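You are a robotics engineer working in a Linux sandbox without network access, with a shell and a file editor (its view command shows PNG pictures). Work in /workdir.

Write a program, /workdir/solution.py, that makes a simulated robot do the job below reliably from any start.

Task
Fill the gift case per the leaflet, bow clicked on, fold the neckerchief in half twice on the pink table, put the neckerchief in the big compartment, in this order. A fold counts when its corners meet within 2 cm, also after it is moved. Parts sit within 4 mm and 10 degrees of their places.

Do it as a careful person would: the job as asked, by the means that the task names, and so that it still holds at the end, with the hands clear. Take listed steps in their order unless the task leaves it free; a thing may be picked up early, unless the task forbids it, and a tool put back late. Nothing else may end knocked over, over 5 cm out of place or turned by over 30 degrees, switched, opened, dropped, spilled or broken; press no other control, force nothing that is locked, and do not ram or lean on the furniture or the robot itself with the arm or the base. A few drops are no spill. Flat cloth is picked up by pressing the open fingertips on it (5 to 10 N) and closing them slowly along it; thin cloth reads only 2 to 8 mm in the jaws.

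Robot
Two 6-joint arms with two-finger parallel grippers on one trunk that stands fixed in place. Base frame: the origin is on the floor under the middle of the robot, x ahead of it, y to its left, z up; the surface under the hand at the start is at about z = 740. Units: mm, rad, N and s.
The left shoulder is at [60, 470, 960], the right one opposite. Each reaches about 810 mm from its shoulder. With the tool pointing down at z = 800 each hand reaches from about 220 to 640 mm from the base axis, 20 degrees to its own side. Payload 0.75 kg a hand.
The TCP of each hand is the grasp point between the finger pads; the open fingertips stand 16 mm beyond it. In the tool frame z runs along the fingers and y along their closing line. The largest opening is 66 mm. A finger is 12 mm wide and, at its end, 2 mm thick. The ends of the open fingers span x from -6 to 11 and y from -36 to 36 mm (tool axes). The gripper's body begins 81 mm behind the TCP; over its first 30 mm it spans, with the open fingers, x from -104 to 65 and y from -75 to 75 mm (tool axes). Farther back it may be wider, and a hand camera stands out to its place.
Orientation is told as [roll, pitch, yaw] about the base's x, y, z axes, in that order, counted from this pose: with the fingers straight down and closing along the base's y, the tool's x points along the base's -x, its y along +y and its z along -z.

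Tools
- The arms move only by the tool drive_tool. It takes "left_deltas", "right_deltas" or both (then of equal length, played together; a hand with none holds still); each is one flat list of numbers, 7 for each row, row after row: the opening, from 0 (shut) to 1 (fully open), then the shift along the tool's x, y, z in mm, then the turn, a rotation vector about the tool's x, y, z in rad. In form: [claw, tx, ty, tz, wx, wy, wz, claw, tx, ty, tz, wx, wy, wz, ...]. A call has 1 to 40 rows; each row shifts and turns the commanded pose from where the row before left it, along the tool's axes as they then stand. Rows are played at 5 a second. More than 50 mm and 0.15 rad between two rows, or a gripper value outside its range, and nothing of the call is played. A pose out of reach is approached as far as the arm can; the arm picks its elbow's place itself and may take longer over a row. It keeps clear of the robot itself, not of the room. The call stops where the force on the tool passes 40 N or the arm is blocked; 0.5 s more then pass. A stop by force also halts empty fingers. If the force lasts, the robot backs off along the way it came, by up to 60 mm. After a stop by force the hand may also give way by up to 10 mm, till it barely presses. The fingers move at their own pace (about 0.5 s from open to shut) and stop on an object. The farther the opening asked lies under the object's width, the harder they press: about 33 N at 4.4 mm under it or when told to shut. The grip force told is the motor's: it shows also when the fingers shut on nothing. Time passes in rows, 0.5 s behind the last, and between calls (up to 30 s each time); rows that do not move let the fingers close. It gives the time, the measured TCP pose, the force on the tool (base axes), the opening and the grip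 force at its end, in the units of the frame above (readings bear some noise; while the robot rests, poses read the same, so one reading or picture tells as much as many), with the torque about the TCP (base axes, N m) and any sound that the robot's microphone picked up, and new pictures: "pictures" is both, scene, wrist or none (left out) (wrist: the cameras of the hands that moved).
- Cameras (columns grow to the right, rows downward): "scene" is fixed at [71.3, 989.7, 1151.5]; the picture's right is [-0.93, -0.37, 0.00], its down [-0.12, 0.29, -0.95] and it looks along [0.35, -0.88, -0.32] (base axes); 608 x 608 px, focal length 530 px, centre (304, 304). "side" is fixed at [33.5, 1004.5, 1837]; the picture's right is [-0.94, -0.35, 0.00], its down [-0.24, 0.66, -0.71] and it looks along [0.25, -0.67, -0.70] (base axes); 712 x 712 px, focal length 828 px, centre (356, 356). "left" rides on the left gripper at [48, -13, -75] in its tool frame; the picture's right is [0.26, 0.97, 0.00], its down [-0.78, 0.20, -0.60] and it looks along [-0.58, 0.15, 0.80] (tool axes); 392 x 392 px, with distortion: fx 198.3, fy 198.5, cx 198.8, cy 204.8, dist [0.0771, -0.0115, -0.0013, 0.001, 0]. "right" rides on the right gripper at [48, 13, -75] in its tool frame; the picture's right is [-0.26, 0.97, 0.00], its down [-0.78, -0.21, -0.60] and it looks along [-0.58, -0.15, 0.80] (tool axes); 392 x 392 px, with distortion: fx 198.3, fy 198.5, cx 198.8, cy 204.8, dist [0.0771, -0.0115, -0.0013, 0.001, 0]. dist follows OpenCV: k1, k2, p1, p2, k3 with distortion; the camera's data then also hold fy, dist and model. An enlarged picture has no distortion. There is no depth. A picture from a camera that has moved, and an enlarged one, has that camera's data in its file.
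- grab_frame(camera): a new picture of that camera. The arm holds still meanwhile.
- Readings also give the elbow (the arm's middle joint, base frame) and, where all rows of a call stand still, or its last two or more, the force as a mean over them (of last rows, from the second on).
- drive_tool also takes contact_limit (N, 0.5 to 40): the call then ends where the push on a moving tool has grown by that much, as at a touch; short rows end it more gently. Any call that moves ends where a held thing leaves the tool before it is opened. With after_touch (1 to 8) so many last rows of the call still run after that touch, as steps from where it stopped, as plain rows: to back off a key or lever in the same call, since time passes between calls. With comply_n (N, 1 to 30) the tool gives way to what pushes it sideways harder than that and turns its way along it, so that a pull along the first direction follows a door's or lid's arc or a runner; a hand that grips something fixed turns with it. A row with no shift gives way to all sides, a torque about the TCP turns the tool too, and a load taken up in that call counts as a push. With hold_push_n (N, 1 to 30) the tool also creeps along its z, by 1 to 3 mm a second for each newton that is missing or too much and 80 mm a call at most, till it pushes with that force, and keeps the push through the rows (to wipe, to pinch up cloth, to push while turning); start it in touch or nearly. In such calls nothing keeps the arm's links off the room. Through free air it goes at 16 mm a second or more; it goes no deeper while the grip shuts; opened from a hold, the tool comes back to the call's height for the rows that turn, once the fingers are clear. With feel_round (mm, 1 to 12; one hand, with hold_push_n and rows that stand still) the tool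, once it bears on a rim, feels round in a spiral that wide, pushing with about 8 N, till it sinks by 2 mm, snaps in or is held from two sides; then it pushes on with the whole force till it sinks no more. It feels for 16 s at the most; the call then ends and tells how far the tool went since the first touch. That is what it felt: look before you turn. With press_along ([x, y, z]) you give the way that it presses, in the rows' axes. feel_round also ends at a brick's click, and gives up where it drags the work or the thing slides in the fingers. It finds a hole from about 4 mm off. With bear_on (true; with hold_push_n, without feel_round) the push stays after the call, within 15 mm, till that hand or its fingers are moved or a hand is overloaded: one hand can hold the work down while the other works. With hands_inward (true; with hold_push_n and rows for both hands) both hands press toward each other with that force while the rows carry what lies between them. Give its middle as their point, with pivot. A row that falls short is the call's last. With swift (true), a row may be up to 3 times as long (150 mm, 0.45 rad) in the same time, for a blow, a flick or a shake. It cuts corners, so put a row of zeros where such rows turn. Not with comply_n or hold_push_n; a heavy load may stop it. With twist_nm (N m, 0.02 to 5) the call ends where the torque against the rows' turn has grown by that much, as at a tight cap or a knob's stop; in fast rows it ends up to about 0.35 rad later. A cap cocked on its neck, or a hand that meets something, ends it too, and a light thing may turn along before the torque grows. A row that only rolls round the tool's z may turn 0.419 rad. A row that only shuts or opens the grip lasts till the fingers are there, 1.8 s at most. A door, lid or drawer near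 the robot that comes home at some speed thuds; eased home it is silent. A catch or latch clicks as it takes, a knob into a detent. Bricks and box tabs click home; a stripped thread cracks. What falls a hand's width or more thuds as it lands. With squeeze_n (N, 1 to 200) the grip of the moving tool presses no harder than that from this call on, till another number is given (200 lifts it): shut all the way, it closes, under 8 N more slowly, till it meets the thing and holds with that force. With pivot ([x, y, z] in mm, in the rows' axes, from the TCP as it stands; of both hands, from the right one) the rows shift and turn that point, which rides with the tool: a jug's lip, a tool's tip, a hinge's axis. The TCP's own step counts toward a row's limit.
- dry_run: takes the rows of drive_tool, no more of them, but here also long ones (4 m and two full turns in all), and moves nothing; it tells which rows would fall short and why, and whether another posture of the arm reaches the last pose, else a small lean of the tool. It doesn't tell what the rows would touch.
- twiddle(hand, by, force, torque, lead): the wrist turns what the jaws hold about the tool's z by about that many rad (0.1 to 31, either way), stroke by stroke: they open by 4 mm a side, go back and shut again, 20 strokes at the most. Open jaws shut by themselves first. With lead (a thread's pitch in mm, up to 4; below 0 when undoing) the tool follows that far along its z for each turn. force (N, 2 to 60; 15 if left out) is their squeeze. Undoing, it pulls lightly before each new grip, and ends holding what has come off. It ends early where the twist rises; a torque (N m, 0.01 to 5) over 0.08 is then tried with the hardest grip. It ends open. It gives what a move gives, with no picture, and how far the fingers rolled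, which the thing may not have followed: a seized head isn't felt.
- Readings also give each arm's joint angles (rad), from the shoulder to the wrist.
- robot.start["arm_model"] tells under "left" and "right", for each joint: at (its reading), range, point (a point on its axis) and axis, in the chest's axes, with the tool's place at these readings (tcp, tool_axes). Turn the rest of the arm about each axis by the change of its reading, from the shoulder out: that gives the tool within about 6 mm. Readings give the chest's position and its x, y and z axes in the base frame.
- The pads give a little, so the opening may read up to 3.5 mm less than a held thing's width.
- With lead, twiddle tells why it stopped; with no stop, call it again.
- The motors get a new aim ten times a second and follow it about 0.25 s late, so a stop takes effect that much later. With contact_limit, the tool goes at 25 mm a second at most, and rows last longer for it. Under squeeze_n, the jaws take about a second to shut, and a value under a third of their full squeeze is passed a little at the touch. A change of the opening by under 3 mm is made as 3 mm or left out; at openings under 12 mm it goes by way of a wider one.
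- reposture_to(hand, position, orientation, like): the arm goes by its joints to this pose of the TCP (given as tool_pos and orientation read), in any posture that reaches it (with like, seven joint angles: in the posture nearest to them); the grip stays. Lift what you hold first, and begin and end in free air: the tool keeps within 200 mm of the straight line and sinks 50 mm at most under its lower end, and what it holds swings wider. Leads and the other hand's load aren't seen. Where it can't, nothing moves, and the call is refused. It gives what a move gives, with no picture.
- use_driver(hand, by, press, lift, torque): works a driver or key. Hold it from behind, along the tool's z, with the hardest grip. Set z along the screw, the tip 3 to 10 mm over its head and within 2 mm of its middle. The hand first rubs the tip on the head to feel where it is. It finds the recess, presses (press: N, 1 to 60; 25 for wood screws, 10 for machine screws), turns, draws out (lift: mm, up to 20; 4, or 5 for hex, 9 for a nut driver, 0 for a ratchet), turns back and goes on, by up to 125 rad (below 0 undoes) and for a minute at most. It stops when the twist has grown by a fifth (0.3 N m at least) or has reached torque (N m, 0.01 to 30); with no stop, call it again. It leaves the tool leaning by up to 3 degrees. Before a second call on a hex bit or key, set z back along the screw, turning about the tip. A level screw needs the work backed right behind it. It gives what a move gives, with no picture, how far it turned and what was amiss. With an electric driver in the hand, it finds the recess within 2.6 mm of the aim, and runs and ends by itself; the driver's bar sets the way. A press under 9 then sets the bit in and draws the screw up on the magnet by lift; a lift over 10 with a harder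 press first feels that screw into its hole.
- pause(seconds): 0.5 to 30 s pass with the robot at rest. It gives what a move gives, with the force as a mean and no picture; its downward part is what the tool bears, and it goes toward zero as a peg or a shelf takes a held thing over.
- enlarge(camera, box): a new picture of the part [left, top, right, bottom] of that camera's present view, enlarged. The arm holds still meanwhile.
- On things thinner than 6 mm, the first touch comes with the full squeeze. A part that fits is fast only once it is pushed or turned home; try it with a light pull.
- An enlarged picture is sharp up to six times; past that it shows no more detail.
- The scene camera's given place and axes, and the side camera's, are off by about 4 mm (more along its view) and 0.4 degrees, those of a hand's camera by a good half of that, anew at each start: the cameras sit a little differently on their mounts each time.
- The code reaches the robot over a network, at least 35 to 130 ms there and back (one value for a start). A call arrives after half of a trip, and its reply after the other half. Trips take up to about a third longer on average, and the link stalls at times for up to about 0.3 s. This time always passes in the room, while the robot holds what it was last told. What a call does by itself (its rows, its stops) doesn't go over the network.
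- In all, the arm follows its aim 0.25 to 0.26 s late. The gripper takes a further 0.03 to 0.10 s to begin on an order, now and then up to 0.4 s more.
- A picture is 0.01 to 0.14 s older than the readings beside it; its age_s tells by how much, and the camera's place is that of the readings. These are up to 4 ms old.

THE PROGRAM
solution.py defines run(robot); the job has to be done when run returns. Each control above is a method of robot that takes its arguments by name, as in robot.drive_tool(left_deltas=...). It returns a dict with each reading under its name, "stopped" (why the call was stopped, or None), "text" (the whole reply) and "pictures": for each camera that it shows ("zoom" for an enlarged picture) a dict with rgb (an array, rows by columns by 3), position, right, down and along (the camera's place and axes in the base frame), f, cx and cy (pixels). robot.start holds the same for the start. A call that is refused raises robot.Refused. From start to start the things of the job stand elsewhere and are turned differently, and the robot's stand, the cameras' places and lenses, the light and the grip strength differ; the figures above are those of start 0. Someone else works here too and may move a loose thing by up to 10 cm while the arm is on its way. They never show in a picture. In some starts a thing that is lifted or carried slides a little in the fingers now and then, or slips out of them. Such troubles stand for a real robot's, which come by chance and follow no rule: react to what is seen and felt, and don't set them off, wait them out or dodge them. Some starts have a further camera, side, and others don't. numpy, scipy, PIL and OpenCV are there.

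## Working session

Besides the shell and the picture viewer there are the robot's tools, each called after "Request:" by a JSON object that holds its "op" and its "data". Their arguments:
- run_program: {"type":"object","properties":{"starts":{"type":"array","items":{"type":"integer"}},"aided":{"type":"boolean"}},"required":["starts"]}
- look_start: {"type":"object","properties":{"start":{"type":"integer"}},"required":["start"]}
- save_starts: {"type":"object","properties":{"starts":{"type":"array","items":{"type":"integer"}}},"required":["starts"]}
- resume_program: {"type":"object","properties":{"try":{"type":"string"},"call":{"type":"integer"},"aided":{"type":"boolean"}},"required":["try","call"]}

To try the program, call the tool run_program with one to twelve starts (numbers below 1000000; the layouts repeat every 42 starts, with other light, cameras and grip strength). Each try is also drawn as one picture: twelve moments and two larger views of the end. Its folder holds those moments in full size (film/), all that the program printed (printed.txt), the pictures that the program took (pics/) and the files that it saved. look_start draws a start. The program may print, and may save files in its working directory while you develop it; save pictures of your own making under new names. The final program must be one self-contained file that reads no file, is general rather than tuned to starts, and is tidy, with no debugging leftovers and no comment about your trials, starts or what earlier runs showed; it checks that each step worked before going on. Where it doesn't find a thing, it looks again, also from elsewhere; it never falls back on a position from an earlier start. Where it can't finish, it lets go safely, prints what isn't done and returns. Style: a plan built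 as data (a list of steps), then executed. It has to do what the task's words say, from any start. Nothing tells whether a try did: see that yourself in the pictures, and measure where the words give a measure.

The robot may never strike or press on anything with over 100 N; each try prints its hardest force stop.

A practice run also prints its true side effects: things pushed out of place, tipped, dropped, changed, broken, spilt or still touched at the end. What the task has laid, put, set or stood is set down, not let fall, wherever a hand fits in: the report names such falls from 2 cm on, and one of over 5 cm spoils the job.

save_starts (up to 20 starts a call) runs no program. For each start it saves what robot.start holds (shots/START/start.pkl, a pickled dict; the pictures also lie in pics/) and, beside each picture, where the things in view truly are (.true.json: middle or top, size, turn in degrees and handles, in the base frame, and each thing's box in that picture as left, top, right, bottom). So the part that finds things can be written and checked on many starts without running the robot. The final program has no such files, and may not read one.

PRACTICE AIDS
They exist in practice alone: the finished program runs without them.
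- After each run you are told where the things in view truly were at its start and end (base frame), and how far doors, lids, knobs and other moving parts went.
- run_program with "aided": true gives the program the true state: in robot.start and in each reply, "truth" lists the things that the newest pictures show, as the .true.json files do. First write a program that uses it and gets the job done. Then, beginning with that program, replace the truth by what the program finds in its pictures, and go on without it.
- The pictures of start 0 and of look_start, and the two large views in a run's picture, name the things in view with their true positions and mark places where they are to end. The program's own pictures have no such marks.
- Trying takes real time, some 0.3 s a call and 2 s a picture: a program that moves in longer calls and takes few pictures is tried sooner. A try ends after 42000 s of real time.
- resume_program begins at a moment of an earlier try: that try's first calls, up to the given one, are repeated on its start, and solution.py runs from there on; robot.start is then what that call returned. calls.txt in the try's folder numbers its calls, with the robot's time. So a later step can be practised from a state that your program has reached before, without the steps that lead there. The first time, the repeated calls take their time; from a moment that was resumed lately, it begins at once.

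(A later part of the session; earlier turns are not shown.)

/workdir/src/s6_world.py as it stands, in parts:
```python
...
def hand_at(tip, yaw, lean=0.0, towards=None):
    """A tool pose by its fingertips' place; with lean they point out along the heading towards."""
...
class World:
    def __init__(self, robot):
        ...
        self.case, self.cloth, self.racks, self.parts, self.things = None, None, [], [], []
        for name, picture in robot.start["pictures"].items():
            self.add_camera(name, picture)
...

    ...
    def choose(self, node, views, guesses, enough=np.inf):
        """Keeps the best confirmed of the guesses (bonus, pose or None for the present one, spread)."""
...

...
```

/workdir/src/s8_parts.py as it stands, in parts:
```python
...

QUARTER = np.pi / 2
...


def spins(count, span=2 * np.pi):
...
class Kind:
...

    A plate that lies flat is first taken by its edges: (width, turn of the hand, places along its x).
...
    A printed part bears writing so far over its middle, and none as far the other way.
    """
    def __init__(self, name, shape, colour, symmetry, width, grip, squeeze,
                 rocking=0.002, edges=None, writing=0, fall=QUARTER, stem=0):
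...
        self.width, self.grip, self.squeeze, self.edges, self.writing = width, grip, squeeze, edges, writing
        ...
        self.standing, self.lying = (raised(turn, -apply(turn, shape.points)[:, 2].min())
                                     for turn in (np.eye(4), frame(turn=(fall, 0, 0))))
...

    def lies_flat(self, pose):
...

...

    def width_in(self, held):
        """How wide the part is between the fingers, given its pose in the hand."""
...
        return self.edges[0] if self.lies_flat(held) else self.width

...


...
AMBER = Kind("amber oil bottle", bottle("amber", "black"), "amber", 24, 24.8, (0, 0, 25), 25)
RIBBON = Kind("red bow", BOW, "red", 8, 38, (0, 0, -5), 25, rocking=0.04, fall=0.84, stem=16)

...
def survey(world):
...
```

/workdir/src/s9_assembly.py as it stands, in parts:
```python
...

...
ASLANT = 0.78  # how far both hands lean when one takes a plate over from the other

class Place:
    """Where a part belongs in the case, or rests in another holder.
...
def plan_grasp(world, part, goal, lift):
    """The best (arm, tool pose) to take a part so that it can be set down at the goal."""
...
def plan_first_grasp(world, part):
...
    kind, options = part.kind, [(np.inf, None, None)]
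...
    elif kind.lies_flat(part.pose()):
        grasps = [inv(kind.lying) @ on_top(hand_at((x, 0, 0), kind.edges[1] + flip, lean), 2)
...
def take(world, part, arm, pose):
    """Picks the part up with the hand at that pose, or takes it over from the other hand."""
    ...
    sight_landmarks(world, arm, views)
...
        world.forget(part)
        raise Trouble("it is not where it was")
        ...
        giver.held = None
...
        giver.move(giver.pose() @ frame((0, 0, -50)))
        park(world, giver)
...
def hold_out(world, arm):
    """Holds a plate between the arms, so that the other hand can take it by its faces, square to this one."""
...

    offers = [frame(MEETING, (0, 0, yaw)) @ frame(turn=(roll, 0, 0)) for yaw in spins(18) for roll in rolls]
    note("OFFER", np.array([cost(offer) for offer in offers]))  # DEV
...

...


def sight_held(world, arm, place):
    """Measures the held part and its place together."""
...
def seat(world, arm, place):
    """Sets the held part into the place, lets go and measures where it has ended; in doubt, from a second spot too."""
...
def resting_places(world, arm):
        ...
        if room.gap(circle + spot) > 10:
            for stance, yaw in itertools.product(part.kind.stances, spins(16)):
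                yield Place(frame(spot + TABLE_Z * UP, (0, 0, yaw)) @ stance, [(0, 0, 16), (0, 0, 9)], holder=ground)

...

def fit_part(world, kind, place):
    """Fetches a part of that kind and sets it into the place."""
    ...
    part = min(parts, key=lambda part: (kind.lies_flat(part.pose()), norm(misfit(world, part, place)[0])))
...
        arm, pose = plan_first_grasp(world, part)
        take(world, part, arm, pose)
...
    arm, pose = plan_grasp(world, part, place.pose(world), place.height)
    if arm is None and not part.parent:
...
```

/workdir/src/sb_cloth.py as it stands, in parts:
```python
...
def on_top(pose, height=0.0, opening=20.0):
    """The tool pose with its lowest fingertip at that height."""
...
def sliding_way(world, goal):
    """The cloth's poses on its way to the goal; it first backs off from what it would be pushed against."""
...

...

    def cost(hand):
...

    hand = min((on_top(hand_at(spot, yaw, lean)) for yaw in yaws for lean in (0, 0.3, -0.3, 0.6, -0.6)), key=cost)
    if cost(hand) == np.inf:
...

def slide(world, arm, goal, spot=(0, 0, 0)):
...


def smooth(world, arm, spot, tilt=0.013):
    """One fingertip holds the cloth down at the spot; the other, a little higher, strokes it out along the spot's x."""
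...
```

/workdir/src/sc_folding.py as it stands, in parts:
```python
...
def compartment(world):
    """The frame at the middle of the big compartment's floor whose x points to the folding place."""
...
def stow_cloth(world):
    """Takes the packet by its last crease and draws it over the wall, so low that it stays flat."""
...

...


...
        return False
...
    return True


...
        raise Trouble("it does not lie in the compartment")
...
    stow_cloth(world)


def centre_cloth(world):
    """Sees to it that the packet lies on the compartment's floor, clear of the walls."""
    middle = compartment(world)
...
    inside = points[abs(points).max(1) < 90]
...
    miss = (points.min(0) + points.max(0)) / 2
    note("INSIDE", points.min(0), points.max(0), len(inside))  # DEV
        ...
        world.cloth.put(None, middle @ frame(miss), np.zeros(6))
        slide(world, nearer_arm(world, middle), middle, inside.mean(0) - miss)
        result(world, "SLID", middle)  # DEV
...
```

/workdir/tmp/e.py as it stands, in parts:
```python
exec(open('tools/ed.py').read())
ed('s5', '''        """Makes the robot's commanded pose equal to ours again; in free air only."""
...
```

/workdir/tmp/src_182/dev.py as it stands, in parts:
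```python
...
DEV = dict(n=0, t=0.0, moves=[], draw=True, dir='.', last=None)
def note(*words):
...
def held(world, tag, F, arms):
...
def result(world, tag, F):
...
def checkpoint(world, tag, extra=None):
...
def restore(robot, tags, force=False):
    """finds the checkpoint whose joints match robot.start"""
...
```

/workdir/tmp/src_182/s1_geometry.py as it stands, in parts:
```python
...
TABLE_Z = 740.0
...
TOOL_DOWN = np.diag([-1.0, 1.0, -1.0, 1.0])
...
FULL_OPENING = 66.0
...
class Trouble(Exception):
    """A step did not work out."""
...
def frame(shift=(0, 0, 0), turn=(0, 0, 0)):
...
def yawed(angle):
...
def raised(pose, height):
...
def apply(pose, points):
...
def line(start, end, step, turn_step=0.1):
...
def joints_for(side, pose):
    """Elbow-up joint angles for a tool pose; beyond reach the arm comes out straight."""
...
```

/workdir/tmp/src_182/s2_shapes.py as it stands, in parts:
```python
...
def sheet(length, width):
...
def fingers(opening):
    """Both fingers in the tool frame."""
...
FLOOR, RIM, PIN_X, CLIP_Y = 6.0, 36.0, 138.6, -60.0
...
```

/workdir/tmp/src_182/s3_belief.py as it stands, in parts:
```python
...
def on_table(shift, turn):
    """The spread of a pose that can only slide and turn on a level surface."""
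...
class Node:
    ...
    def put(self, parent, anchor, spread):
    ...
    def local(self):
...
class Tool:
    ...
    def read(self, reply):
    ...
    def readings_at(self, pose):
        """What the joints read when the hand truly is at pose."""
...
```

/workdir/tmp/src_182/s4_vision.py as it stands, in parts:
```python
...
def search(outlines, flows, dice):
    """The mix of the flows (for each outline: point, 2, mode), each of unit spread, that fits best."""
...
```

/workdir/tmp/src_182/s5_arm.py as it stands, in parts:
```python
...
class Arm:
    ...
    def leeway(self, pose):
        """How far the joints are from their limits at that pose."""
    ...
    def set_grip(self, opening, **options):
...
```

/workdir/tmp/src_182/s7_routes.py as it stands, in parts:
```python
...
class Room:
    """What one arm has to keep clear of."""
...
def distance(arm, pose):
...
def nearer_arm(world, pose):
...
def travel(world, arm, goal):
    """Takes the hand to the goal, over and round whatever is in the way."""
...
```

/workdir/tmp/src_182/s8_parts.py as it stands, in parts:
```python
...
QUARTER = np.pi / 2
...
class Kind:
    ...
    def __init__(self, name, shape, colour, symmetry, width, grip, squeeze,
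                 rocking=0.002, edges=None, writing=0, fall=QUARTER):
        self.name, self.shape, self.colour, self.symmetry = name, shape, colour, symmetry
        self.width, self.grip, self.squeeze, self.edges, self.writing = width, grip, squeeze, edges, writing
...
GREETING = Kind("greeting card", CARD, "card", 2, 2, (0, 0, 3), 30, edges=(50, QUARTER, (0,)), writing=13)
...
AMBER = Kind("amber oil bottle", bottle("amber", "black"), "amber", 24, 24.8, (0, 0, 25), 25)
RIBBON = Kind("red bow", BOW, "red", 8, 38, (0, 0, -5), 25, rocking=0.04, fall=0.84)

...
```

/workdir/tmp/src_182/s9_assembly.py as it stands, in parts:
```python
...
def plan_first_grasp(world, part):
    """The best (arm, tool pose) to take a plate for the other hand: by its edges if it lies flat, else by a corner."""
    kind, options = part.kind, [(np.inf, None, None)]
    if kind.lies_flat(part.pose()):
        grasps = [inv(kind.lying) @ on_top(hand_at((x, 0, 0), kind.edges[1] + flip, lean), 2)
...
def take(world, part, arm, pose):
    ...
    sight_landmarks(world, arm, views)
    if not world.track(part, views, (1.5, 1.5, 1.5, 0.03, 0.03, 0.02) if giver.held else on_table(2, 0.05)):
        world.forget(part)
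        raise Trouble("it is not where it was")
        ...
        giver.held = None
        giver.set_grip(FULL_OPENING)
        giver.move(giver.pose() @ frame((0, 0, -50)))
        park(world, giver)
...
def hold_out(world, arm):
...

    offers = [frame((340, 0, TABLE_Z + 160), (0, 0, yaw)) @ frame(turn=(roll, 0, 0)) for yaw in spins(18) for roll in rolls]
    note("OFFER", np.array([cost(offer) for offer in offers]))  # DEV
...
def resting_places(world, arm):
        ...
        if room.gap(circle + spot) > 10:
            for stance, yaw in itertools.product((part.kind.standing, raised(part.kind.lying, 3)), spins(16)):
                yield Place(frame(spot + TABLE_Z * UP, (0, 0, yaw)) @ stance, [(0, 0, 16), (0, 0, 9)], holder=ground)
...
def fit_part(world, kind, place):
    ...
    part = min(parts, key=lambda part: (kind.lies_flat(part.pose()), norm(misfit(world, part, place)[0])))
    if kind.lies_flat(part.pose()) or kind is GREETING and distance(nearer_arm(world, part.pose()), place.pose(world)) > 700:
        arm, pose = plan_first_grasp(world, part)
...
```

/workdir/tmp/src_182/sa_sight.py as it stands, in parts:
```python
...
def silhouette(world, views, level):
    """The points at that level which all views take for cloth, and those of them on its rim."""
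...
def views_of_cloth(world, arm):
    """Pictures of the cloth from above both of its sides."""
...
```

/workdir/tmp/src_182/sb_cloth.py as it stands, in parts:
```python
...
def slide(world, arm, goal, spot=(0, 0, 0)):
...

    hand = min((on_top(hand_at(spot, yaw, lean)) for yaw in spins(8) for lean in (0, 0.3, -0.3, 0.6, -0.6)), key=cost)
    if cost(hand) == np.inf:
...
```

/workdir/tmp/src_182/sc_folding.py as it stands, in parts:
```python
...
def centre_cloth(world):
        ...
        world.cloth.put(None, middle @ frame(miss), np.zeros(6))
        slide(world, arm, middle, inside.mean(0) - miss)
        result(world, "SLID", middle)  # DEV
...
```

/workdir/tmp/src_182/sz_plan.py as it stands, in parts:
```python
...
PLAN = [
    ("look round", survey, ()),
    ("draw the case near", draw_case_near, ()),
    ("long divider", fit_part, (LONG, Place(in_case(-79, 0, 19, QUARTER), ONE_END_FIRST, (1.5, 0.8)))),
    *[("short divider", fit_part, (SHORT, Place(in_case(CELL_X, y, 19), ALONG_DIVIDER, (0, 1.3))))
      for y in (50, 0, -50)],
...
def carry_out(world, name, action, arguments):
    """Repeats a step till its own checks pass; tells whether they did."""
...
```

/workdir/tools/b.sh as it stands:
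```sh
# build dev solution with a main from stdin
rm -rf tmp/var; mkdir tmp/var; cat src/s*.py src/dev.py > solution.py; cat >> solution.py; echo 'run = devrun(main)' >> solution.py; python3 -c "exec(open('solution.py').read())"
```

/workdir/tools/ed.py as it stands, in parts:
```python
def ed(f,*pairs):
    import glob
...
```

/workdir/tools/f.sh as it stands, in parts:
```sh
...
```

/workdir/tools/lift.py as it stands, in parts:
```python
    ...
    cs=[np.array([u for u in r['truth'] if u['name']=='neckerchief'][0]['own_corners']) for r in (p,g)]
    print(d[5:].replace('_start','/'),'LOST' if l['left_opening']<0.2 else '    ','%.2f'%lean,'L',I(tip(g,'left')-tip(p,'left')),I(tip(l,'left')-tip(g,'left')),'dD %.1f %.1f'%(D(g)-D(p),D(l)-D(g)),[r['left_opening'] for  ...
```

```bash
cd /workdir && diff -rq src tmp/src_182; cat > tmp/e1.py <<'EOF'
exec(open('tools/ed.py').read())
ed('s6', ('    def track(self', ''), '''    def track(self, node, views, spread, scales=(1, 4, 4, 12), others=()):
        """Measures a node again that has likely moved by the spread, but maybe by much more, or to one of the others."""
        guesses = [(-0.03 * np.log(scale), None, np.multiply(spread, scale)) for scale in scales]
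        return self.choose(node, views, guesses + [(-0.05, pose, (4, 4, 1, 0.01, 0.01, 0.15)) for pose in others], 0.7)
''')
ed('s8', '''    A printed part bears''', '''    A part that lies upside down is first taken by its stem, if it has one of some width.
    A printed part bears''',
 'writing=0, fall=QUARTER):', 'writing=0, fall=QUARTER, stem=0):',
 'self.name, self.shape, self.colour, self.symmetry = name, shape, colour, symmetry', 'self.name, self.shape, self.colour, self.symmetry, self.stem = name, shape, colour, symmetry, stem',
 '''frame(turn=(fall, 0, 0))))
''', '''frame(turn=(fall, 0, 0))))
        self.stances = [self.standing, raised(self.lying, 3)] + [self.standing @ UPTURNED] * bool(stem)
''',
 '''    def width_in(self, held):
        """How wide the part is between the fingers, given its pose in the hand."""
''', '''    def is_upturned(self, pose):
        return bool(self.stem) and pose[2, 2] < -0.5

    def width_in(self, held):
        """How wide the part is between the fingers, given its pose in the hand."""
        if self.is_upturned(TOOL_DOWN @ held):
            return self.stem
''',
 '''if self.lies_flat(held) else self.width
''', '''if self.lies_flat(held) else self.width

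    def look_alikes(self, pose):
        """The poses that can be taken for this one from afar."""
        return [frame(pose[:3, 3], (0, 0, yaw)) @ turn
                for turn in (UPTURNED, np.eye(4)) for yaw in spins(3, 2 * np.pi / self.symmetry) if self.stem]
''',
 'QUARTER = np.pi / 2\n', 'QUARTER = np.pi / 2\nUPTURNED = frame(turn=(np.pi, 0, 0))\n',
 'rocking=0.04, fall=0.84)', 'rocking=0.04, fall=0.84, stem=16)')
ed('s9', '''    """The best (arm, tool pose) to take a plate for the other hand: by its edges if it lies flat, else by a corner."""
    kind, options = part.kind, [(np.inf, None, None)]
    if kind.lies_flat''', '''    """The best (arm, tool pose) to take a part for the other hand: by its stem, by its edges, or by a corner."""
    kind, options = part.kind, [(np.inf, None, None)]
    if kind.is_upturned(part.pose()):
        grasps = [UPTURNED @ on_top(hand_at((6 * lean, 0, 0), 0, lean), 2) for lean in (0.6, -0.6)]
    elif kind.lies_flat''',
 '''    if not world.track(part, views, (1.5, 1.5, 1.5, 0.03, 0.03, 0.02) if giver.held else on_table(2, 0.05)):
''', '''    spread = (1.5, 1.5, 1.5, 0.03, 0.03, 0.02) if giver.held else on_table(2, 0.05)
    if not world.track(part, views, spread, others=() if giver.held else kind.look_alikes(part.pose())):
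''',
 '''        giver.set_grip(FULL_OPENING)
''', '''        giver.set_grip(kind.stem + 10 if kind.stem else FULL_OPENING)
''',
 '''def sight_held(''', '''def turn_over(world, arm):
    """Holds a part out by its stem, with its top towards the other hand."""
    offer, grasp = frame(MEETING, (1.45 * arm.sign, 0, 0)), inv(arm.held.local())
    travel(world, arm, min((offer @ yawed(spin) @ grasp for spin in spins(8)), key=lambda pose: pose[2, 2]))


def sight_held(''',
 'frame((340, 0, TABLE_Z + 160), (0, 0, yaw))', 'frame(MEETING, (0, 0, yaw))',
 'ASLANT = 0.78', 'MEETING = (340, 0, TABLE_Z + 160)  # where a part changes hands\nASLANT = 0.78',
 'itertools.product((part.kind.standing, raised(part.kind.lying, 3)), spins(16))', 'itertools.product(part.kind.stances, spins(16))',
 ('    if kind.lies_flat(part.pose()) or kind is GREETING', '    arm, pose = plan_grasp(world, part, place.pose'),
 '''    upturned = kind.is_upturned(part.pose())
    too_far = kind is GREETING and distance(nearer_arm(world, part.pose()), place.pose(world)) > 700
    if upturned or too_far or kind.lies_flat(part.pose()):
        arm, pose = plan_first_grasp(world, part)
        take(world, part, arm, pose)
        (turn_over if upturned else hold_out)(world, arm)
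''')
ed('sb', '''def slide(world, arm, goal, spot=(0, 0, 0)):
    """Moves the cloth over what it lies on, with the open fingertips pressed on a spot of it."""
    way, room = sliding_way(world, goal), Room(world, arm, [world.cloth], alone=True)
''', '''def drag(world, arm, way, spot, yaws):
    """Moves the cloth through the poses of the way, with the open fingertips pressed on a spot of it."""
    goal, room = way[-1], Room(world, arm, [world.cloth], alone=True)
''', 'for yaw in spins(8) for lean in (0, 0.3', 'for yaw in yaws for lean in (0, 0.3',
 '''def smooth(world''', '''def slide(world, arm, goal, spot=(0, 0, 0)):
    drag(world, arm, sliding_way(world, goal), spot, spins(8))


def smooth(world''')
ed('sc', ('def centre_cloth(', '    miss = (points.min(0)'), '''def cloth_points(world, place):
    """Where cloth is seen from above that place, in its frame."""
    world.cloth.put(None, place, np.zeros(6))
    views = list(views_of_cloth(world, nearer_arm(world, place)))
    return apply(inv(place), silhouette(world, views, place[2, 3])[0]) * (1, 1, 0)


def draw_off_wall(world, place, points, wall):
    """Drags the packet to the place from a wall so far along its x; tells whether enough of it hung on this side."""
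    y = np.median(points[:, 1]) if len(points) else 0
    edge = max(points[abs(points[:, 1] - y - side) < 4, 0].min(initial=wall) for side in (-33, 33))
    note("EDGE", edge, y, len(points))  # DEV
    if edge > wall - 26:
        return False
    start = place @ frame((edge + 78, y, 0))
    drag(world, nearer_arm(world, place), [start] + line(start, place, 6), (-64, 0, 0), spins(2))
    return True


def stow_anew(world):
    """Draws the packet back onto the table, and puts it away from there."""
    outside = compartment(world) @ frame((230, 0, -FLOOR), (0, 0, np.pi))
    if not draw_off_wall(world, outside, cloth_points(world, outside), 123):
        raise Trouble("it does not lie in the compartment")
    world.cloth.put(None, outside @ yawed(np.pi), np.zeros(6))
    stow_cloth(world)


def centre_cloth(world):
    """Sees to it that the packet lies on the compartment's floor, clear of the walls."""
    middle = compartment(world)
    points = cloth_points(world, middle)
    inside = points[abs(points).max(1) < 90]
    if len(inside) < 1500 or inside[:, 0].min() > -25:
        if not draw_off_wall(world, middle, points, 100):
            stow_anew(world)
        result(world, "DRAWN", middle)  # DEV
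        raise Trouble("it hung over the wall")
''', 'slide(world, arm, middle, inside', 'slide(world, nearer_arm(world, middle), middle, inside')
EOF
python3 tmp/e1.py && cat > tmp/t1.py <<'EOF'
exec(open('tools/replay.py').read())
import re
n=int(re.search(r'CHECKPOINT step11 (\d+)',open('runs/168_start187/out.txt').read()).group(1))
robot=Replay('168_start187',n); DEV['draw']=False
world,_=restore(robot,'168_start187/cp_step11',force='left_opening' in robot.start) if 'left_opening' in robot.start else (None,None)
if world is None:
    while 'left_opening' not in robot.log[n][2]: n-=1
    robot.start=robot.log[n][2]; world,_=restore(robot,'168_start187/cp_step11',force=True)
part=[p for p in world.parts if p.kind is RIBBON][0]; place=PLAN[11][2][1]
for xy in ((430,302),(560,230),(600,100),(430,70),(380,420),(660,350)):
    part.put(None,frame((*xy,752+6*(xy[1]==70)))@UPTURNED,np.zeros(6))
    arm,pose=plan_first_grasp(world,part)
    if arm is None: print(xy,'none'); continue
    grasp=inv(part.pose())@pose
    offer=frame(MEETING,(1.45*arm.sign,0,0))
    P=min((offer@yawed(s)@grasp for s in spins(8)),key=lambda p:p[2,2])
    print(xy,arm.side,joints_for(arm.side,pose),joints_for(arm.side,P),arm.leeway(P),np.arccos(-P[2,2]))
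    j=arm.tool.joints; arm.tool.joints=arm.tool.readings_at(P); arm.held=part; sh=arm.hand.shape; arm.hand.shape=fingers(16)
    part.put(arm.tool,inv(grasp),np.zeros(6))
    b,Q=plan_grasp(world,part,place.pose(world),place.height)
    if b: print('   ',b.side,joints_for(b.side,Q),np.arccos(-Q[2,2]),Q[:3,1],'tilt',np.arccos(-(inv(part.pose())@Q)[2,2]),part.pose()[:3,3])
    arm.tool.joints=j; arm.held=None; arm.hand.shape=sh
EOF
time python3 tmp/t1.py
```

```text
472 RESTORED ['168_start187', 'cp_step11.pkl']
(430, 302) left [-0.33  0.9   1.27 -0.18  1.55 -0.27] [-0.78  0.43  1.92 -1.73  0.69  2.22] 0.5709501869972315 1.0915926535897933
472 PLAN red bow inf
(560, 230) left [-0.23  0.88  1.31 -0.74  0.95 -1.36] [-0.78  0.43  1.92 -1.73  0.69  2.22] 0.5709501869972315 1.0915926535897933
472 PLAN red bow inf
(600, 100) left [-0.56  0.96  1.12 -0.27  0.49  0.42] [-0.77  0.44  1.93 -1.76  0.7  -0.88] 0.5813172270085906 1.0915926535897933
472 PLAN red bow inf
(430, 70) right [ 1.01  0.95  1.12 -0.26  0.5   0.42] [0.77 0.44 1.93 1.76 0.7  0.88] 0.5155654057549337 1.0915926535897933
472 PLAN red bow 2.26
    left [-0.82  0.41  1.83 -1.37  0.59 -1.3 ] 0.9264012244017011 [-1.  0. -0.] tilt 0.5235987755982987 [340.  -0. 900.]
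(380, 420) left [-0.11  0.7   1.68 -0.07  1.35 -0.08] [-0.78  0.43  1.92 -1.73  0.69  2.22] 0.5709501869972315 1.0915926535897933
472 PLAN red bow inf
(660, 350) left [-0.24  0.83  1.39  0.39  0.36 -0.57] [-0.77  0.44  1.93 -1.76  0.7  -0.88] 0.5813172270085908 1.0915926535897933
472 PLAN red bow inf
real	0m0.896s
user	0m0.947s
sys	0m0.066s
```

```bash
cd /workdir && cat > tmp/e2.py <<'EOF'
exec(open('tools/ed.py').read())
ed('s9', ('def turn_over(', 'def sight_held('), '',
 'def fit_part(', '''def stand_up(world, part):
    """Turns a part over from hand to hand, and stands it in the big compartment, where both hands reach it."""
    arm, pose = plan_first_grasp(world, part)
    take(world, part, arm, pose)
    offers = [frame(MEETING, (1.4 * arm.sign, 0, 0)) @ yawed(spin) @ inv(part.local()) for spin in spins(8)]
    travel(world, arm, min(offers, key=lambda offer: offer[2, 2]))
    place = Place(raised(part.kind.standing, FLOOR), STRAIGHT_DOWN, holder=world.case)
    arm, pose = plan_grasp(world, part, place.pose(world), place.height)
    take(world, part, arm, pose)
    seat(world, arm, place)


def fit_part(''',
 '[(0, 0, 16), (0, 0, 9)], holder=ground', 'STRAIGHT_DOWN, holder=ground',
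 'MEETING = (', 'STRAIGHT_DOWN = [(0, 0, 16), (0, 0, 9)]\nMEETING = (',
 ('    upturned = kind.is_up', '    arm, pose = plan_grasp(world, part, place.pose'),
 '''    if kind.is_upturned(part.pose()):
        stand_up(world, part)
        raise Trouble("it lay upside down, and is stood up first")
    if kind.lies_flat(part.pose()) or kind is GREETING and distance(nearer_arm(world, part.pose()), place.pose(world)) > 700:
        arm, pose = plan_first_grasp(world, part)
        take(world, part, arm, pose)
        hold_out(world, arm)
''')
EOF
python3 tmp/e2.py; sed -i 's/place=PLAN\[11\]\[2\]\[1\]/place=Place(raised(RIBBON.standing, FLOOR), STRAIGHT_DOWN, holder=world.case)/; s/1.45/1.4/' tmp/t1.py; python3 tmp/t1.py | head -14
cat > tmp/res.py <<'EOF'
def main(robot):
    global find_part
    DEV.update(draw=False, checkpoints=True, shots=False)
    pics = {}
    for cam in ('scene', 'side', 'left', 'right'):
        try:
            pics.update(robot.grab_frame(camera=cam)['pictures'])
        except robot.Refused:
            pass
    robot.start = dict(robot.pause(seconds=0.5), pictures=pics, truth=[1])
    late = robot.start['time_s'] > 700
    world = DEV['world'] = World(robot)
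    real = find_part
    def fake(world, part, table, levels=()):
        if part.kind is RIBBON and not late:
            return real(world, part, table)
        used = [p.place for p in world.parts]
        part.place = next(a[1] for _, _, a in PLAN if len(a) == 2 and a[0] is part.kind and a[1] not in used)
        part.put(world.case, part.place.local, on_table(0.7, 0.01)); world.things.append(part)
    find_part = fake
    survey(world)
    find_part = real
    checkpoint(world, 'res')
    if late:
        world.cloth.layers, world.cloth.shape = 4, sheet(155, 160)
        world.cloth in world.things or world.things.append(world.cloth)
        world.cloth.put(None, compartment(world), np.zeros(6))
        result(world, 'BEGIN', compartment(world))
        note('OK', carry_out(world, *PLAN[-1]))
        result(world, 'END', compartment(world))
    else:
        note('OK', carry_out(world, *PLAN[11]))
EOF
sh tools/b.sh < tmp/res.py
```

```text
472 RESTORED ['168_start187', 'cp_step11.pkl']
(430, 302) left [-0.33  0.9   1.27 -0.18  1.55 -0.27] [-0.77  0.44  1.93 -1.82  0.74  2.31] 0.61611247070309 1.1415926535897933
472 PLAN red bow 3.04
    right [0.81 0.42 1.85 1.47 0.6  1.2 ] 0.9636676870014176 [ 1. -0.  0.] tilt 0.43633231299858244 [340.   0. 900.]
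(560, 230) left [-0.23  0.88  1.31 -0.74  0.95 -1.36] [-0.77  0.44  1.93 -1.82  0.74  2.31] 0.61611247070309 1.1415926535897933
472 PLAN red bow 3.04
    right [0.81 0.42 1.85 1.47 0.6  1.2 ] 0.9636676870014179 [ 1. -0. -0.] tilt 0.4363323129985822 [340.  -0. 900.]
(600, 100) left [-0.56  0.96  1.12 -0.27  0.49  0.42] [-0.76  0.46  1.95 -1.84  0.75 -0.79] 0.627897415087745 1.1415926535897933
472 PLAN red bow 3.04
    right [0.81 0.42 1.85 1.47 0.6  1.2 ] 0.9636676870014176 [ 1. -0.  0.] tilt 0.4363323129985822 [340.  -0. 900.]
(430, 70) right [ 1.01  0.95  1.12 -0.26  0.5   0.42] [0.76 0.46 1.95 1.84 0.75 0.79] 0.5638301377362737 1.1415926535897936
472 PLAN red bow 2.59
    left [-0.8   0.44  1.89 -1.67  0.66 -1.  ] 1.0509341496011335 [-1.  0. -0.] tilt 0.34906585039886545 [340.  -0. 900.]
(380, 420) left [-0.11  0.7   1.68 -0.07  1.35 -0.08] [-0.77  0.44  1.93 -1.82  0.74  2.31] 0.61611247070309 1.1415926535897933
```

Request:
{"op": "resume_program", "data": {"try": "182_start216", "call": 581, "aided": true}}

```text
start 216: the program ran to its end; ended at 943 s after 57 calls; force stops 0; side effects: none; picture: runs/183_start216/film.png
truly, at the start (base frame, mm): long divider middle [415.0, 202.0, 765.0], turned 0.0 degrees; short divider middle [285.0, 333.0, 765.0], turned -90.0 degrees; short divider middle [285.0, 297.0, 765.0], turned -90.0 degrees; short divider middle [285.0, 261.0, 765.0], turned -90.0 degrees; greeting card middle [285.0, 369.0, 767.0], turned 0.0 degrees; soap box middle [480.0, 416.0, 779.0], turned 10.0 degrees; rose water bottle middle [722.0, 339.0, 785.0], turned 175.0 degrees; amber oil bottle middle [609.0, 175.0, 785.0], turned -69.0 degrees; incense box middle [618.0, 265.0, 779.0], turned 105.0 degrees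; red bow middle [475.0, 271.0, 752.0], turned -138.0 degrees; neckerchief middle [437.0, -290.0, 740.0], its own corners [[325.0, -77.0, 740.0], [224.0, -402.0, 740.0], [549.0, -503.0, 740.0], [650.0, -178.0, 740.0]], 100% lying open; pink table top [580.0, -70.0, 740.0], turned -90.0 degrees; big compartment top [447.0, 45.0, 746.0], turned -90.0 degrees; gift case middle [415.0, 45.0, 765.0], turned -90.0 degrees
truly, at the end (base frame, mm): long divider middle [316.0, 67.0, 765.0], turned -90.0 degrees; short divider middle [286.0, 17.0, 765.0], turned -90.0 degrees; short divider middle [286.0, 67.0, 765.0], turned -90.0 degrees; short divider middle [286.0, 118.0, 765.0], turned -90.0 degrees; greeting card middle [533.0, 6.0, 799.0], turned 90.0 degrees; soap box middle [286.0, 143.0, 785.0], turned -90.0 degrees; rose water bottle middle [286.0, 91.0, 791.0], turned -155.0 degrees; amber oil bottle middle [288.0, 42.0, 791.0], turned -97.0 degrees; incense box middle [285.0, -9.0, 785.0], turned 0.0 degrees; red bow middle [533.0, 67.0, 788.0], turned -135.0 degrees; neckerchief middle [409.0, 84.0, 750.0], its own corners [[338.0, 25.0, 753.0], [346.0, 19.0, 748.0], [339.0, 29.0, 751.0], [343.0, 16.0, 746.0]], 20% lying open; pink table top [580.0, -70.0, 740.0], turned -90.0 degrees; big compartment top [426.0, 67.0, 746.0], turned -90.0 degrees; gift case middle [394.0, 67.0, 765.0], turned -90.0 degrees
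```

Request:
{"op": "resume_program", "data": {"try": "182_start213", "call": 426, "aided": true}}

```text
start 213: the program ran to its end; ended at 722 s after 131 calls; force stops 0; side effects: none; picture: runs/184_start213/film.png
truly, at the start (base frame, mm): long divider middle [468.0, 384.0, 759.0], turned -105.0 degrees; short divider middle [285.0, 333.0, 765.0], turned -90.0 degrees; short divider middle [285.0, 297.0, 765.0], turned -90.0 degrees; short divider middle [285.0, 261.0, 765.0], turned -90.0 degrees; greeting card middle [285.0, 369.0, 767.0], turned 0.0 degrees; soap box middle [658.0, 245.0, 779.0], turned 167.0 degrees; rose water bottle middle [659.0, 353.0, 785.0], turned -116.0 degrees; amber oil bottle middle [554.0, 239.0, 785.0], turned -101.0 degrees; incense box middle [275.0, 497.0, 779.0], turned 113.0 degrees; red bow middle [359.0, 325.0, 752.0], turned -66.0 degrees; neckerchief middle [482.0, -276.0, 740.0], its own corners [[321.0, -97.0, 740.0], [303.0, -437.0, 740.0], [643.0, -455.0, 740.0], [661.0, -115.0, 740.0]], 100% lying open; pink table top [580.0, -70.0, 740.0], turned -90.0 degrees; big compartment top [447.0, 45.0, 746.0], turned -90.0 degrees; gift case middle [415.0, 45.0, 765.0], turned -90.0 degrees
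truly, at the end (base frame, mm): long divider middle [317.0, 59.0, 765.0], turned 91.0 degrees; short divider middle [289.0, 8.0, 765.0], turned -89.0 degrees; short divider middle [288.0, 58.0, 765.0], turned -89.0 degrees; short divider middle [286.0, 108.0, 765.0], turned -89.0 degrees; greeting card middle [536.0, 3.0, 799.0], turned 91.0 degrees; soap box middle [284.0, 133.0, 785.0], turned 91.0 degrees; rose water bottle middle [287.0, 83.0, 791.0], turned 179.0 degrees; amber oil bottle middle [287.0, 33.0, 791.0], turned -160.0 degrees; incense box middle [289.0, -17.0, 785.0], turned 2.0 degrees; red bow middle [534.0, 64.0, 788.0], turned 92.0 degrees; neckerchief middle [482.0, -276.0, 740.0], its own corners [[321.0, -97.0, 740.0], [303.0, -437.0, 740.0], [643.0, -455.0, 740.0], [661.0, -115.0, 740.0]], 100% lying open; pink table top [580.0, -70.0, 740.0], turned -90.0 degrees; big compartment top [427.0, 61.0, 746.0], turned -89.0 degrees; gift case middle [396.0, 61.0, 765.0], turned -89.0 degrees; gift case leaflet middle [781.0, -74.0, 873.0], turned -79.0 degrees
```

```bash
cd /workdir; for d in $(ls -d runs/18[34]_*); do echo == $d; grep -v "settle\|candidate" $d/out.txt | cut -c1-170 | tail -50; done
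```

```text
== runs/183_start216
891 MISSING neckerchief
891 ERR gift  [  0.   0. -25.] 0; leaflet @[678. -58. 740.] 2; long ra @[415. 201. 740.] -0; short r @[285. 315. 740.] -0; soap  [-0.2 -0.5  0. ] 0; incen [0.8 0.5 0. ] 0
891 CHECKPOINT res 33
891 BEGIN4 gap 15 xy 15 [[-4,-3,3],[4,1,1],[-9,-7,1]] [160,-84] 48 0.17
913 EDGE 58.20 -0.78 3773
923 touch left [ 1.1 -1.2  2.2] [  0.6 -10.1  -3.5] [-0.4  1.9  9.2]
931 DRAWN4 gap 14 xy 14 [[-9,-5,7],[-3,3,2],[-13,-4,5]] [54,-86] 26 0.20
neckerchief clear of the walls: it hung over the wall
931 TROUBLE it hung over the wall
942 INSIDE [-94.4 -86.    0. ] [52.4 74.3  0. ] 5081
942 OK True
942 END4 gap 14 xy 14 [[-9,-5,7],[-3,3,2],[-13,-4,5]] [54,-86] 26 0.20
real 151.85543727874756 cpu 11.145580708
== runs/184_start213
594 ERR gift  [  0.   0. -25.] 0; leaflet @[691. -93. 740.] 11; long ra @[415. 202. 740.] -0; short r @[286. 315. 740.] -0; necke [-1.2 -1.5  0. ] -3; soap  [1.4 0.6 0. ]
594 CHECKPOINT res 33
594 PLAN red bow 1.58
594 take red bow left [-25.1  27.7 114.6   2.6  27.7  -9.1] 10.00
611 ERR red b [ 1.4 -0.7  0. ] -45 MISSING []
bow: it has been moved
611 TROUBLE it has been moved
616 take red bow left [-23.1  53.3  68.8  -2.7  92.2  -4.1] 34.30
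624 ERR red b [ 1.5 -0.7  0. ] -45 MISSING []
628 gripped 14.80 21.00 [-1.6  0.8  7.5]
637 PLAN red bow 2.82
637 take red bow right [ 50.3  24.1  93.8  42.7  37.6 -68.9] 39.90
644 ERR red b [ 0.5 -0.4  0.6] -7 MISSING []
648 gripped 35.20 23.40 [0.1 0.7 1.6]
665 held [ 0.1 -0.1  1.2 -1.1  0.5 -0.6]
665 ERR red b [-0.   0.2  0.7] 44 MISSING []
670 entered [1.4 0.6 1. ] [-1.9 -2.4  1.9]
670 held [ 0.1 -0.   1.1 -0.9  0.5 -0.5]
670 ERR red b [ 0.3 -0.7  0.5] 45 MISSING []
670 misfit [1.3 0.2 9.5] 0.46
675 down [ 1.2 -0.2  0.9] [-2.  -2.6  2.8] 
677 SEATED red b True [ 1.1 -0.7  0.4] 0.31 true [ 1. -0.  0.] yaw 46.0 tilt 0 case [396.0, 60.0] -89.0
bow: it lay upside down, and is stood up first
677 TROUBLE it lay upside down, and is stood up first
683 PLAN red bow 1.58
683 take red bow left [-48.3  45.3  77.4  -8.2  49.9  45.5] 9.92
696 ERR red b [ 0.1 -0.5  0.4] 45 MISSING []
701 gripped 35.40 23.10 [-2.1  3.5  1.2]
706 held [-1.2 -0.2  0.1 -0.   0.1  0.4]
706 ERR red b [ 0.4 -1.   0.6] 45 MISSING []
714 entered [-0.4  0.7 -0.1] [-4.   4.6  0.3]
714 held [-1.2 -0.2  0.   0.1 -0.1  0.4]
714 ERR red b [ 0.3 -1.5  0.2] 44 MISSING []
714 misfit [-0.2  0.1  2.2] 0.30
716 down [ 0.7 -0.3  1.4] [-0.5  0.3  2.4] 
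717 push 10 0.49 [ 5.6 -4.7 12.8] snap
721 SEATED red b True [ 0.2 -0.2  0.5] 0.41 true [-0.6  0.6  0. ] yaw 92.0 tilt 0 case [396.0, 61.0] -89.0
721 OK True
real 199.05282592773438 cpu 21.233460602
```

```bash
cd /workdir && python3 - <<'EOF'
exec(open('tools/ed.py').read())
ed('sc','edge + 78','edge + 88','(-64, 0, 0), spins(2)','(-74, 0, 0), spins(2)') if False else None
ed('sc','edge + 78','edge + 68','(-64, 0, 0), spins(2)','(-54, 0, 0), spins(2)')
EOF
sh tools/f.sh; python3 tools/unused.py; cp solution.py tmp/final_185.py; rm -rf tmp/src_185; cp -r src tmp/src_185; uptime; ps aux --sort=-%cpu | head -5 | cut -c1-150; free -m | head -2; df -h . | tail -1
```

```text
  2368  14142 116421 solution.py
undefined set() longest 126
 11:25:56 up 1 day, 15:04,  0 users,  load average: 0.00, 0.01, 0.00
USER       PID %CPU %MEM    VSZ   RSS TTY      STAT START   TIME COMMAND
root         1  0.4  0.3  67268 15356 ?        S<Ll Jan03  10:01 /process_api --firecracker-init --addr 0.0.0.0:2024 --max-ws-buffer-size 32768 --bloc
root      6115  0.1  0.0      0     0 ?        I    11:12   0:01 [kdamond.0]
root        43  0.0  0.0      0     0 ?        SN   Jan03   0:29 [khugepaged]
               total        used        free      shared  buff/cache   available
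Mem:            3984         428        3295          13         556        3556
/dev/vda        252G   26G   56G  32% /
```

Request:
{"op": "run_program", "data": {"starts": [218,219,220,221,222,223]}}

```text
start 218: the program ran to its end; ended at 857 s after 596 calls; force stops 0; side effects: none; picture: runs/185_start218/film.png
truly, at the start (base frame, mm): long divider middle [415.0, 202.0, 765.0], turned 0.0 degrees; short divider middle [285.0, 333.0, 765.0], turned -90.0 degrees; short divider middle [285.0, 297.0, 765.0], turned -90.0 degrees; short divider middle [285.0, 261.0, 765.0], turned -90.0 degrees; greeting card middle [285.0, 369.0, 767.0], turned 0.0 degrees; soap box middle [547.0, 302.0, 779.0], turned -98.0 degrees; rose water bottle middle [600.0, 227.0, 785.0], turned 114.0 degrees; amber oil bottle middle [311.0, 457.0, 785.0], turned -39.0 degrees; incense box middle [390.0, 319.0, 779.0], turned -162.0 degrees; red bow middle [669.0, 400.0, 752.0], turned 19.0 degrees; neckerchief middle [445.0, -333.0, 740.0], its own corners [[258.0, -181.0, 740.0], [293.0, -520.0, 740.0], [632.0, -485.0, 740.0], [597.0, -146.0, 740.0]], 100% lying open; pink table top [580.0, -70.0, 740.0], turned -90.0 degrees; big compartment top [447.0, 45.0, 746.0], turned -90.0 degrees; gift case middle [415.0, 45.0, 765.0], turned -90.0 degrees; gift case leaflet middle [758.0, 120.0, 873.0], turned -88.0 degrees
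truly, at the end (base frame, mm): long divider middle [317.0, 64.0, 765.0], turned -90.0 degrees; short divider middle [288.0, 14.0, 765.0], turned -89.0 degrees; short divider middle [287.0, 64.0, 765.0], turned -89.0 degrees; short divider middle [287.0, 113.0, 765.0], turned -89.0 degrees; greeting card middle [535.0, 6.0, 799.0], turned 90.0 degrees; soap box middle [287.0, 138.0, 785.0], turned -179.0 degrees; rose water bottle middle [286.0, 88.0, 791.0], turned 56.0 degrees; amber oil bottle middle [287.0, 39.0, 791.0], turned -117.0 degrees; incense box middle [288.0, -13.0, 785.0], turned 91.0 degrees; red bow middle [534.0, 66.0, 788.0], turned 1.0 degrees; neckerchief middle [421.0, 65.0, 749.0], its own corners [[363.0, -6.0, 746.0], [365.0, -14.0, 747.0], [366.0, -13.0, 749.0], [372.0, -11.0, 746.0]], 19% lying open; pink table top [580.0, -70.0, 740.0], turned -90.0 degrees; big compartment top [427.0, 65.0, 746.0], turned -89.0 degrees
All done.

start 219: the program ran to its end; ended at 853 s after 596 calls; force stops 0; side effects: none; picture: runs/185_start219/film.png
truly, at the start (base frame, mm): long divider middle [415.0, 202.0, 765.0], turned 0.0 degrees; short divider middle [285.0, 333.0, 765.0], turned -90.0 degrees; short divider middle [285.0, 297.0, 765.0], turned -90.0 degrees; short divider middle [285.0, 261.0, 765.0], turned -90.0 degrees; greeting card middle [285.0, 369.0, 767.0], turned 0.0 degrees; soap box middle [463.0, 302.0, 779.0], turned 13.0 degrees; rose water bottle middle [481.0, 430.0, 785.0], turned -144.0 degrees; amber oil bottle middle [585.0, 247.0, 785.0], turned 162.0 degrees; incense box middle [626.0, 356.0, 779.0], turned -103.0 degrees; red bow middle [371.0, 318.0, 752.0], turned 40.0 degrees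; neckerchief middle [457.0, -299.0, 740.0], its own corners [[335.0, -92.0, 740.0], [250.0, -421.0, 740.0], [579.0, -506.0, 740.0], [664.0, -177.0, 743.0]], 100% lying open; pink table top [580.0, -70.0, 740.0], turned -90.0 degrees; big compartment top [447.0, 45.0, 746.0], turned -90.0 degrees; gift case middle [415.0, 45.0, 765.0], turned -90.0 degrees
truly, at the end (base frame, mm): long divider middle [317.0, 64.0, 765.0], turned -90.0 degrees; short divider middle [288.0, 14.0, 765.0], turned -90.0 degrees; short divider middle [287.0, 64.0, 765.0], turned -90.0 degrees; short divider middle [288.0, 114.0, 765.0], turned -90.0 degrees; greeting card middle [534.0, 7.0, 799.0], turned 90.0 degrees; soap box middle [287.0, 141.0, 785.0], turned -89.0 degrees; rose water bottle middle [289.0, 90.0, 791.0], turned 166.0 degrees; amber oil bottle middle [288.0, 40.0, 791.0], turned 104.0 degrees; incense box middle [290.0, -11.0, 785.0], turned -179.0 degrees; red bow middle [534.0, 66.0, 788.0], turned 136.0 degrees; neckerchief middle [421.0, 62.0, 751.0], its own corners [[358.0, -6.0, 746.0], [356.0, -4.0, 748.0], [363.0, -5.0, 749.0], [367.0, -3.0, 746.0]], 19% lying open; pink table top [580.0, -70.0, 740.0], turned -90.0 degrees; big compartment top [427.0, 65.0, 746.0], turned -90.0 degrees
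All done.

start 220: the program ran to its end; ended at 1109 s after 751 calls; force stops 0; side effects: none; picture: runs/185_start220/film.png
truly, at the start (base frame, mm): long divider middle [415.0, 102.0, 765.0], turned 0.0 degrees; short divider middle [285.0, 233.0, 765.0], turned -90.0 degrees; short divider middle [285.0, 197.0, 765.0], turned -90.0 degrees; short divider middle [285.0, 161.0, 765.0], turned -90.0 degrees; greeting card middle [285.0, 269.0, 767.0], turned 0.0 degrees; soap box middle [464.0, 252.0, 779.0], turned 63.0 degrees; rose water bottle middle [325.0, 328.0, 785.0], turned -10.0 degrees; amber oil bottle middle [576.0, 120.0, 785.0], turned 160.0 degrees; incense box middle [530.0, 369.0, 779.0], turned 25.0 degrees; red bow middle [555.0, 192.0, 752.0], turned -157.0 degrees; neckerchief middle [455.0, -396.0, 740.0], its own corners [[272.0, -240.0, 740.0], [299.0, -579.0, 740.0], [638.0, -552.0, 740.0], [611.0, -213.0, 740.0]], 100% lying open; pink table top [580.0, -170.0, 740.0], turned -90.0 degrees; big compartment top [447.0, -55.0, 746.0], turned -90.0 degrees; gift case middle [415.0, -55.0, 765.0], turned -90.0 degrees
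truly, at the end (base frame, mm): long divider middle [315.0, -48.0, 765.0], turned 90.0 degrees; short divider middle [286.0, -99.0, 765.0], turned 90.0 degrees; short divider middle [285.0, -49.0, 765.0], turned -90.0 degrees; short divider middle [285.0, 2.0, 765.0], turned -90.0 degrees; greeting card middle [532.0, -108.0, 799.0], turned 90.0 degrees; soap box middle [286.0, 26.0, 785.0], turned 0.0 degrees; rose water bottle middle [285.0, -23.0, 791.0], turned -55.0 degrees; amber oil bottle middle [286.0, -75.0, 791.0], turned 129.0 degrees; incense box middle [285.0, -125.0, 785.0], turned -89.0 degrees; red bow middle [532.0, -49.0, 788.0], turned -135.0 degrees; neckerchief middle [420.0, -54.0, 750.0], its own corners [[350.0, -113.0, 752.0], [364.0, -126.0, 747.0], [358.0, -118.0, 750.0], [359.0, -117.0, 746.0]], 20% lying open; pink table top [580.0, -170.0, 740.0], turned -90.0 degrees; big compartment top [425.0, -49.0, 746.0], turned -90.0 degrees
short divider: its place is out of reach
All done.

start 221: the program ran to its end; ended at 883 s after 623 calls; force stops 0; side effects: none; picture: runs/185_start221/film.png
truly, at the start (base frame, mm): long divider middle [415.0, 202.0, 765.0], turned 0.0 degrees; short divider middle [285.0, 333.0, 765.0], turned -90.0 degrees; short divider middle [285.0, 297.0, 765.0], turned -90.0 degrees; short divider middle [285.0, 261.0, 765.0], turned -90.0 degrees; greeting card middle [285.0, 369.0, 767.0], turned 0.0 degrees; soap box middle [551.0, 257.0, 779.0], turned 176.0 degrees; rose water bottle middle [300.0, 423.0, 785.0], turned -16.0 degrees; amber oil bottle middle [443.0, 290.0, 785.0], turned -166.0 degrees; incense box middle [514.0, 453.0, 779.0], turned 153.0 degrees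; red bow middle [519.0, 362.0, 752.0], turned -11.0 degrees; neckerchief middle [414.0, -343.0, 740.0], its own corners [[303.0, -130.0, 740.0], [201.0, -454.0, 740.0], [525.0, -556.0, 740.0], [627.0, -232.0, 740.0]], 100% lying open; pink table top [580.0, -70.0, 740.0], turned -90.0 degrees; big compartment top [447.0, 45.0, 746.0], turned -90.0 degrees; gift case middle [415.0, 45.0, 765.0], turned -90.0 degrees
truly, at the end (base frame, mm): long divider middle [318.0, 63.0, 765.0], turned -89.0 degrees; short divider middle [290.0, 12.0, 765.0], turned -90.0 degrees; short divider middle [288.0, 62.0, 765.0], turned -90.0 degrees; short divider middle [288.0, 112.0, 765.0], turned -89.0 degrees; greeting card middle [536.0, 5.0, 799.0], turned 91.0 degrees; soap box middle [288.0, 137.0, 785.0], turned -179.0 degrees; rose water bottle middle [289.0, 87.0, 791.0], turned -79.0 degrees; amber oil bottle middle [289.0, 36.0, 791.0], turned 149.0 degrees; incense box middle [290.0, -12.0, 785.0], turned 90.0 degrees; red bow middle [535.0, 66.0, 788.0], turned -44.0 degrees; neckerchief middle [420.0, 65.0, 750.0], its own corners [[369.0, -9.0, 746.0], [371.0, -2.0, 747.0], [368.0, 2.0, 749.0], [368.0, -8.0, 746.0]], 19% lying open; pink table top [580.0, -70.0, 740.0], turned -90.0 degrees; big compartment top [428.0, 65.0, 746.0], turned -89.0 degrees
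rose water bottle: the arm was stopped
All done.

start 222: the program ran to its end; ended at 885 s after 592 calls; force stops 0; side effects: none; picture: runs/185_start222/film.png
truly, at the start (base frame, mm): long divider middle [415.0, 202.0, 765.0], turned 0.0 degrees; short divider middle [285.0, 333.0, 765.0], turned -90.0 degrees; short divider middle [285.0, 297.0, 765.0], turned -90.0 degrees; short divider middle [285.0, 261.0, 765.0], turned -90.0 degrees; greeting card middle [285.0, 369.0, 767.0], turned 0.0 degrees; soap box middle [592.0, 340.0, 779.0], turned 129.0 degrees; rose water bottle middle [537.0, 272.0, 785.0], turned -84.0 degrees; amber oil bottle middle [710.0, 227.0, 785.0], turned 23.0 degrees; incense box middle [259.0, 215.0, 779.0], turned 64.0 degrees; red bow middle [439.0, 466.0, 752.0], turned 81.0 degrees; neckerchief middle [463.0, -318.0, 740.0], its own corners [[312.0, -131.0, 740.0], [276.0, -469.0, 740.0], [614.0, -505.0, 740.0], [650.0, -167.0, 740.0]], 100% lying open; pink table top [580.0, -70.0, 740.0], turned -90.0 degrees; big compartment top [447.0, 45.0, 746.0], turned -90.0 degrees; gift case middle [415.0, 45.0, 765.0], turned -90.0 degrees
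truly, at the end (base frame, mm): long divider middle [318.0, 64.0, 765.0], turned -90.0 degrees; short divider middle [288.0, 13.0, 765.0], turned -90.0 degrees; short divider middle [289.0, 63.0, 765.0], turned -90.0 degrees; short divider middle [288.0, 113.0, 765.0], turned 91.0 degrees; greeting card middle [535.0, 5.0, 799.0], turned 90.0 degrees; soap box middle [287.0, 139.0, 785.0], turned 90.0 degrees; rose water bottle middle [288.0, 88.0, 791.0], turned -123.0 degrees; amber oil bottle middle [289.0, 38.0, 791.0], turned -74.0 degrees; incense box middle [289.0, -12.0, 785.0], turned 1.0 degrees; red bow middle [535.0, 64.0, 788.0], turned 46.0 degrees; neckerchief middle [421.0, 64.0, 749.0], its own corners [[365.0, -8.0, 751.0], [367.0, -9.0, 752.0], [361.0, 0.0, 754.0], [370.0, -8.0, 746.0]], 19% lying open; pink table top [580.0, -70.0, 740.0], turned -90.0 degrees; big compartment top [428.0, 64.0, 746.0], turned -90.0 degrees
All done.

start 223: the program ran to its end; ended at 825 s after 584 calls; force stops 0; side effects: none; picture: runs/185_start223/film.png
truly, at the start (base frame, mm): long divider middle [415.0, 402.0, 765.0], turned 0.0 degrees; short divider middle [285.0, 533.0, 765.0], turned -90.0 degrees; short divider middle [285.0, 497.0, 765.0], turned -90.0 degrees; short divider middle [285.0, 461.0, 765.0], turned -90.0 degrees; greeting card middle [285.0, 569.0, 767.0], turned 0.0 degrees; soap box middle [598.0, 546.0, 779.0], turned -62.0 degrees; rose water bottle middle [697.0, 503.0, 785.0], turned 34.0 degrees; amber oil bottle middle [260.0, 632.0, 785.0], turned 33.0 degrees; incense box middle [504.0, 476.0, 779.0], turned -95.0 degrees; red bow middle [374.0, 537.0, 752.0], turned -26.0 degrees; neckerchief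 middle [421.0, -114.0, 740.0], its own corners [[224.0, 24.0, 740.0], [283.0, -311.0, 740.0], [618.0, -252.0, 740.0], [559.0, 83.0, 740.0]], 100% lying open; pink table top [580.0, 130.0, 740.0], turned -90.0 degrees; big compartment top [447.0, 245.0, 746.0], turned -90.0 degrees; gift case middle [415.0, 245.0, 765.0], turned -90.0 degrees
truly, at the end (base frame, mm): long divider middle [338.0, 241.0, 765.0], turned -89.0 degrees; short divider middle [309.0, 190.0, 765.0], turned -89.0 degrees; short divider middle [309.0, 241.0, 765.0], turned -89.0 degrees; short divider middle [308.0, 290.0, 765.0], turned -89.0 degrees; greeting card middle [556.0, 184.0, 799.0], turned -89.0 degrees; soap box middle [306.0, 316.0, 785.0], turned -89.0 degrees; rose water bottle middle [309.0, 266.0, 791.0], turned 105.0 degrees; amber oil bottle middle [309.0, 216.0, 791.0], turned -60.0 degrees; incense box middle [311.0, 164.0, 785.0], turned -179.0 degrees; red bow middle [555.0, 244.0, 788.0], turned -134.0 degrees; neckerchief middle [438.0, 229.0, 750.0], its own corners [[367.0, 180.0, 747.0], [369.0, 166.0, 747.0], [361.0, 180.0, 749.0], [367.0, 174.0, 746.0]], 21% lying open; pink table top [580.0, 130.0, 740.0], turned -90.0 degrees; big compartment top [448.0, 242.0, 746.0], turned -89.0 degrees; card clip middle [370.0, -910.0, 765.0], turned -90.0 degrees; price card middle [275.0, -950.0, 778.0], turned -90.0 degrees; gift case middle [416.0, 242.0, 765.0], turned -89.0 degrees
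All done.
```

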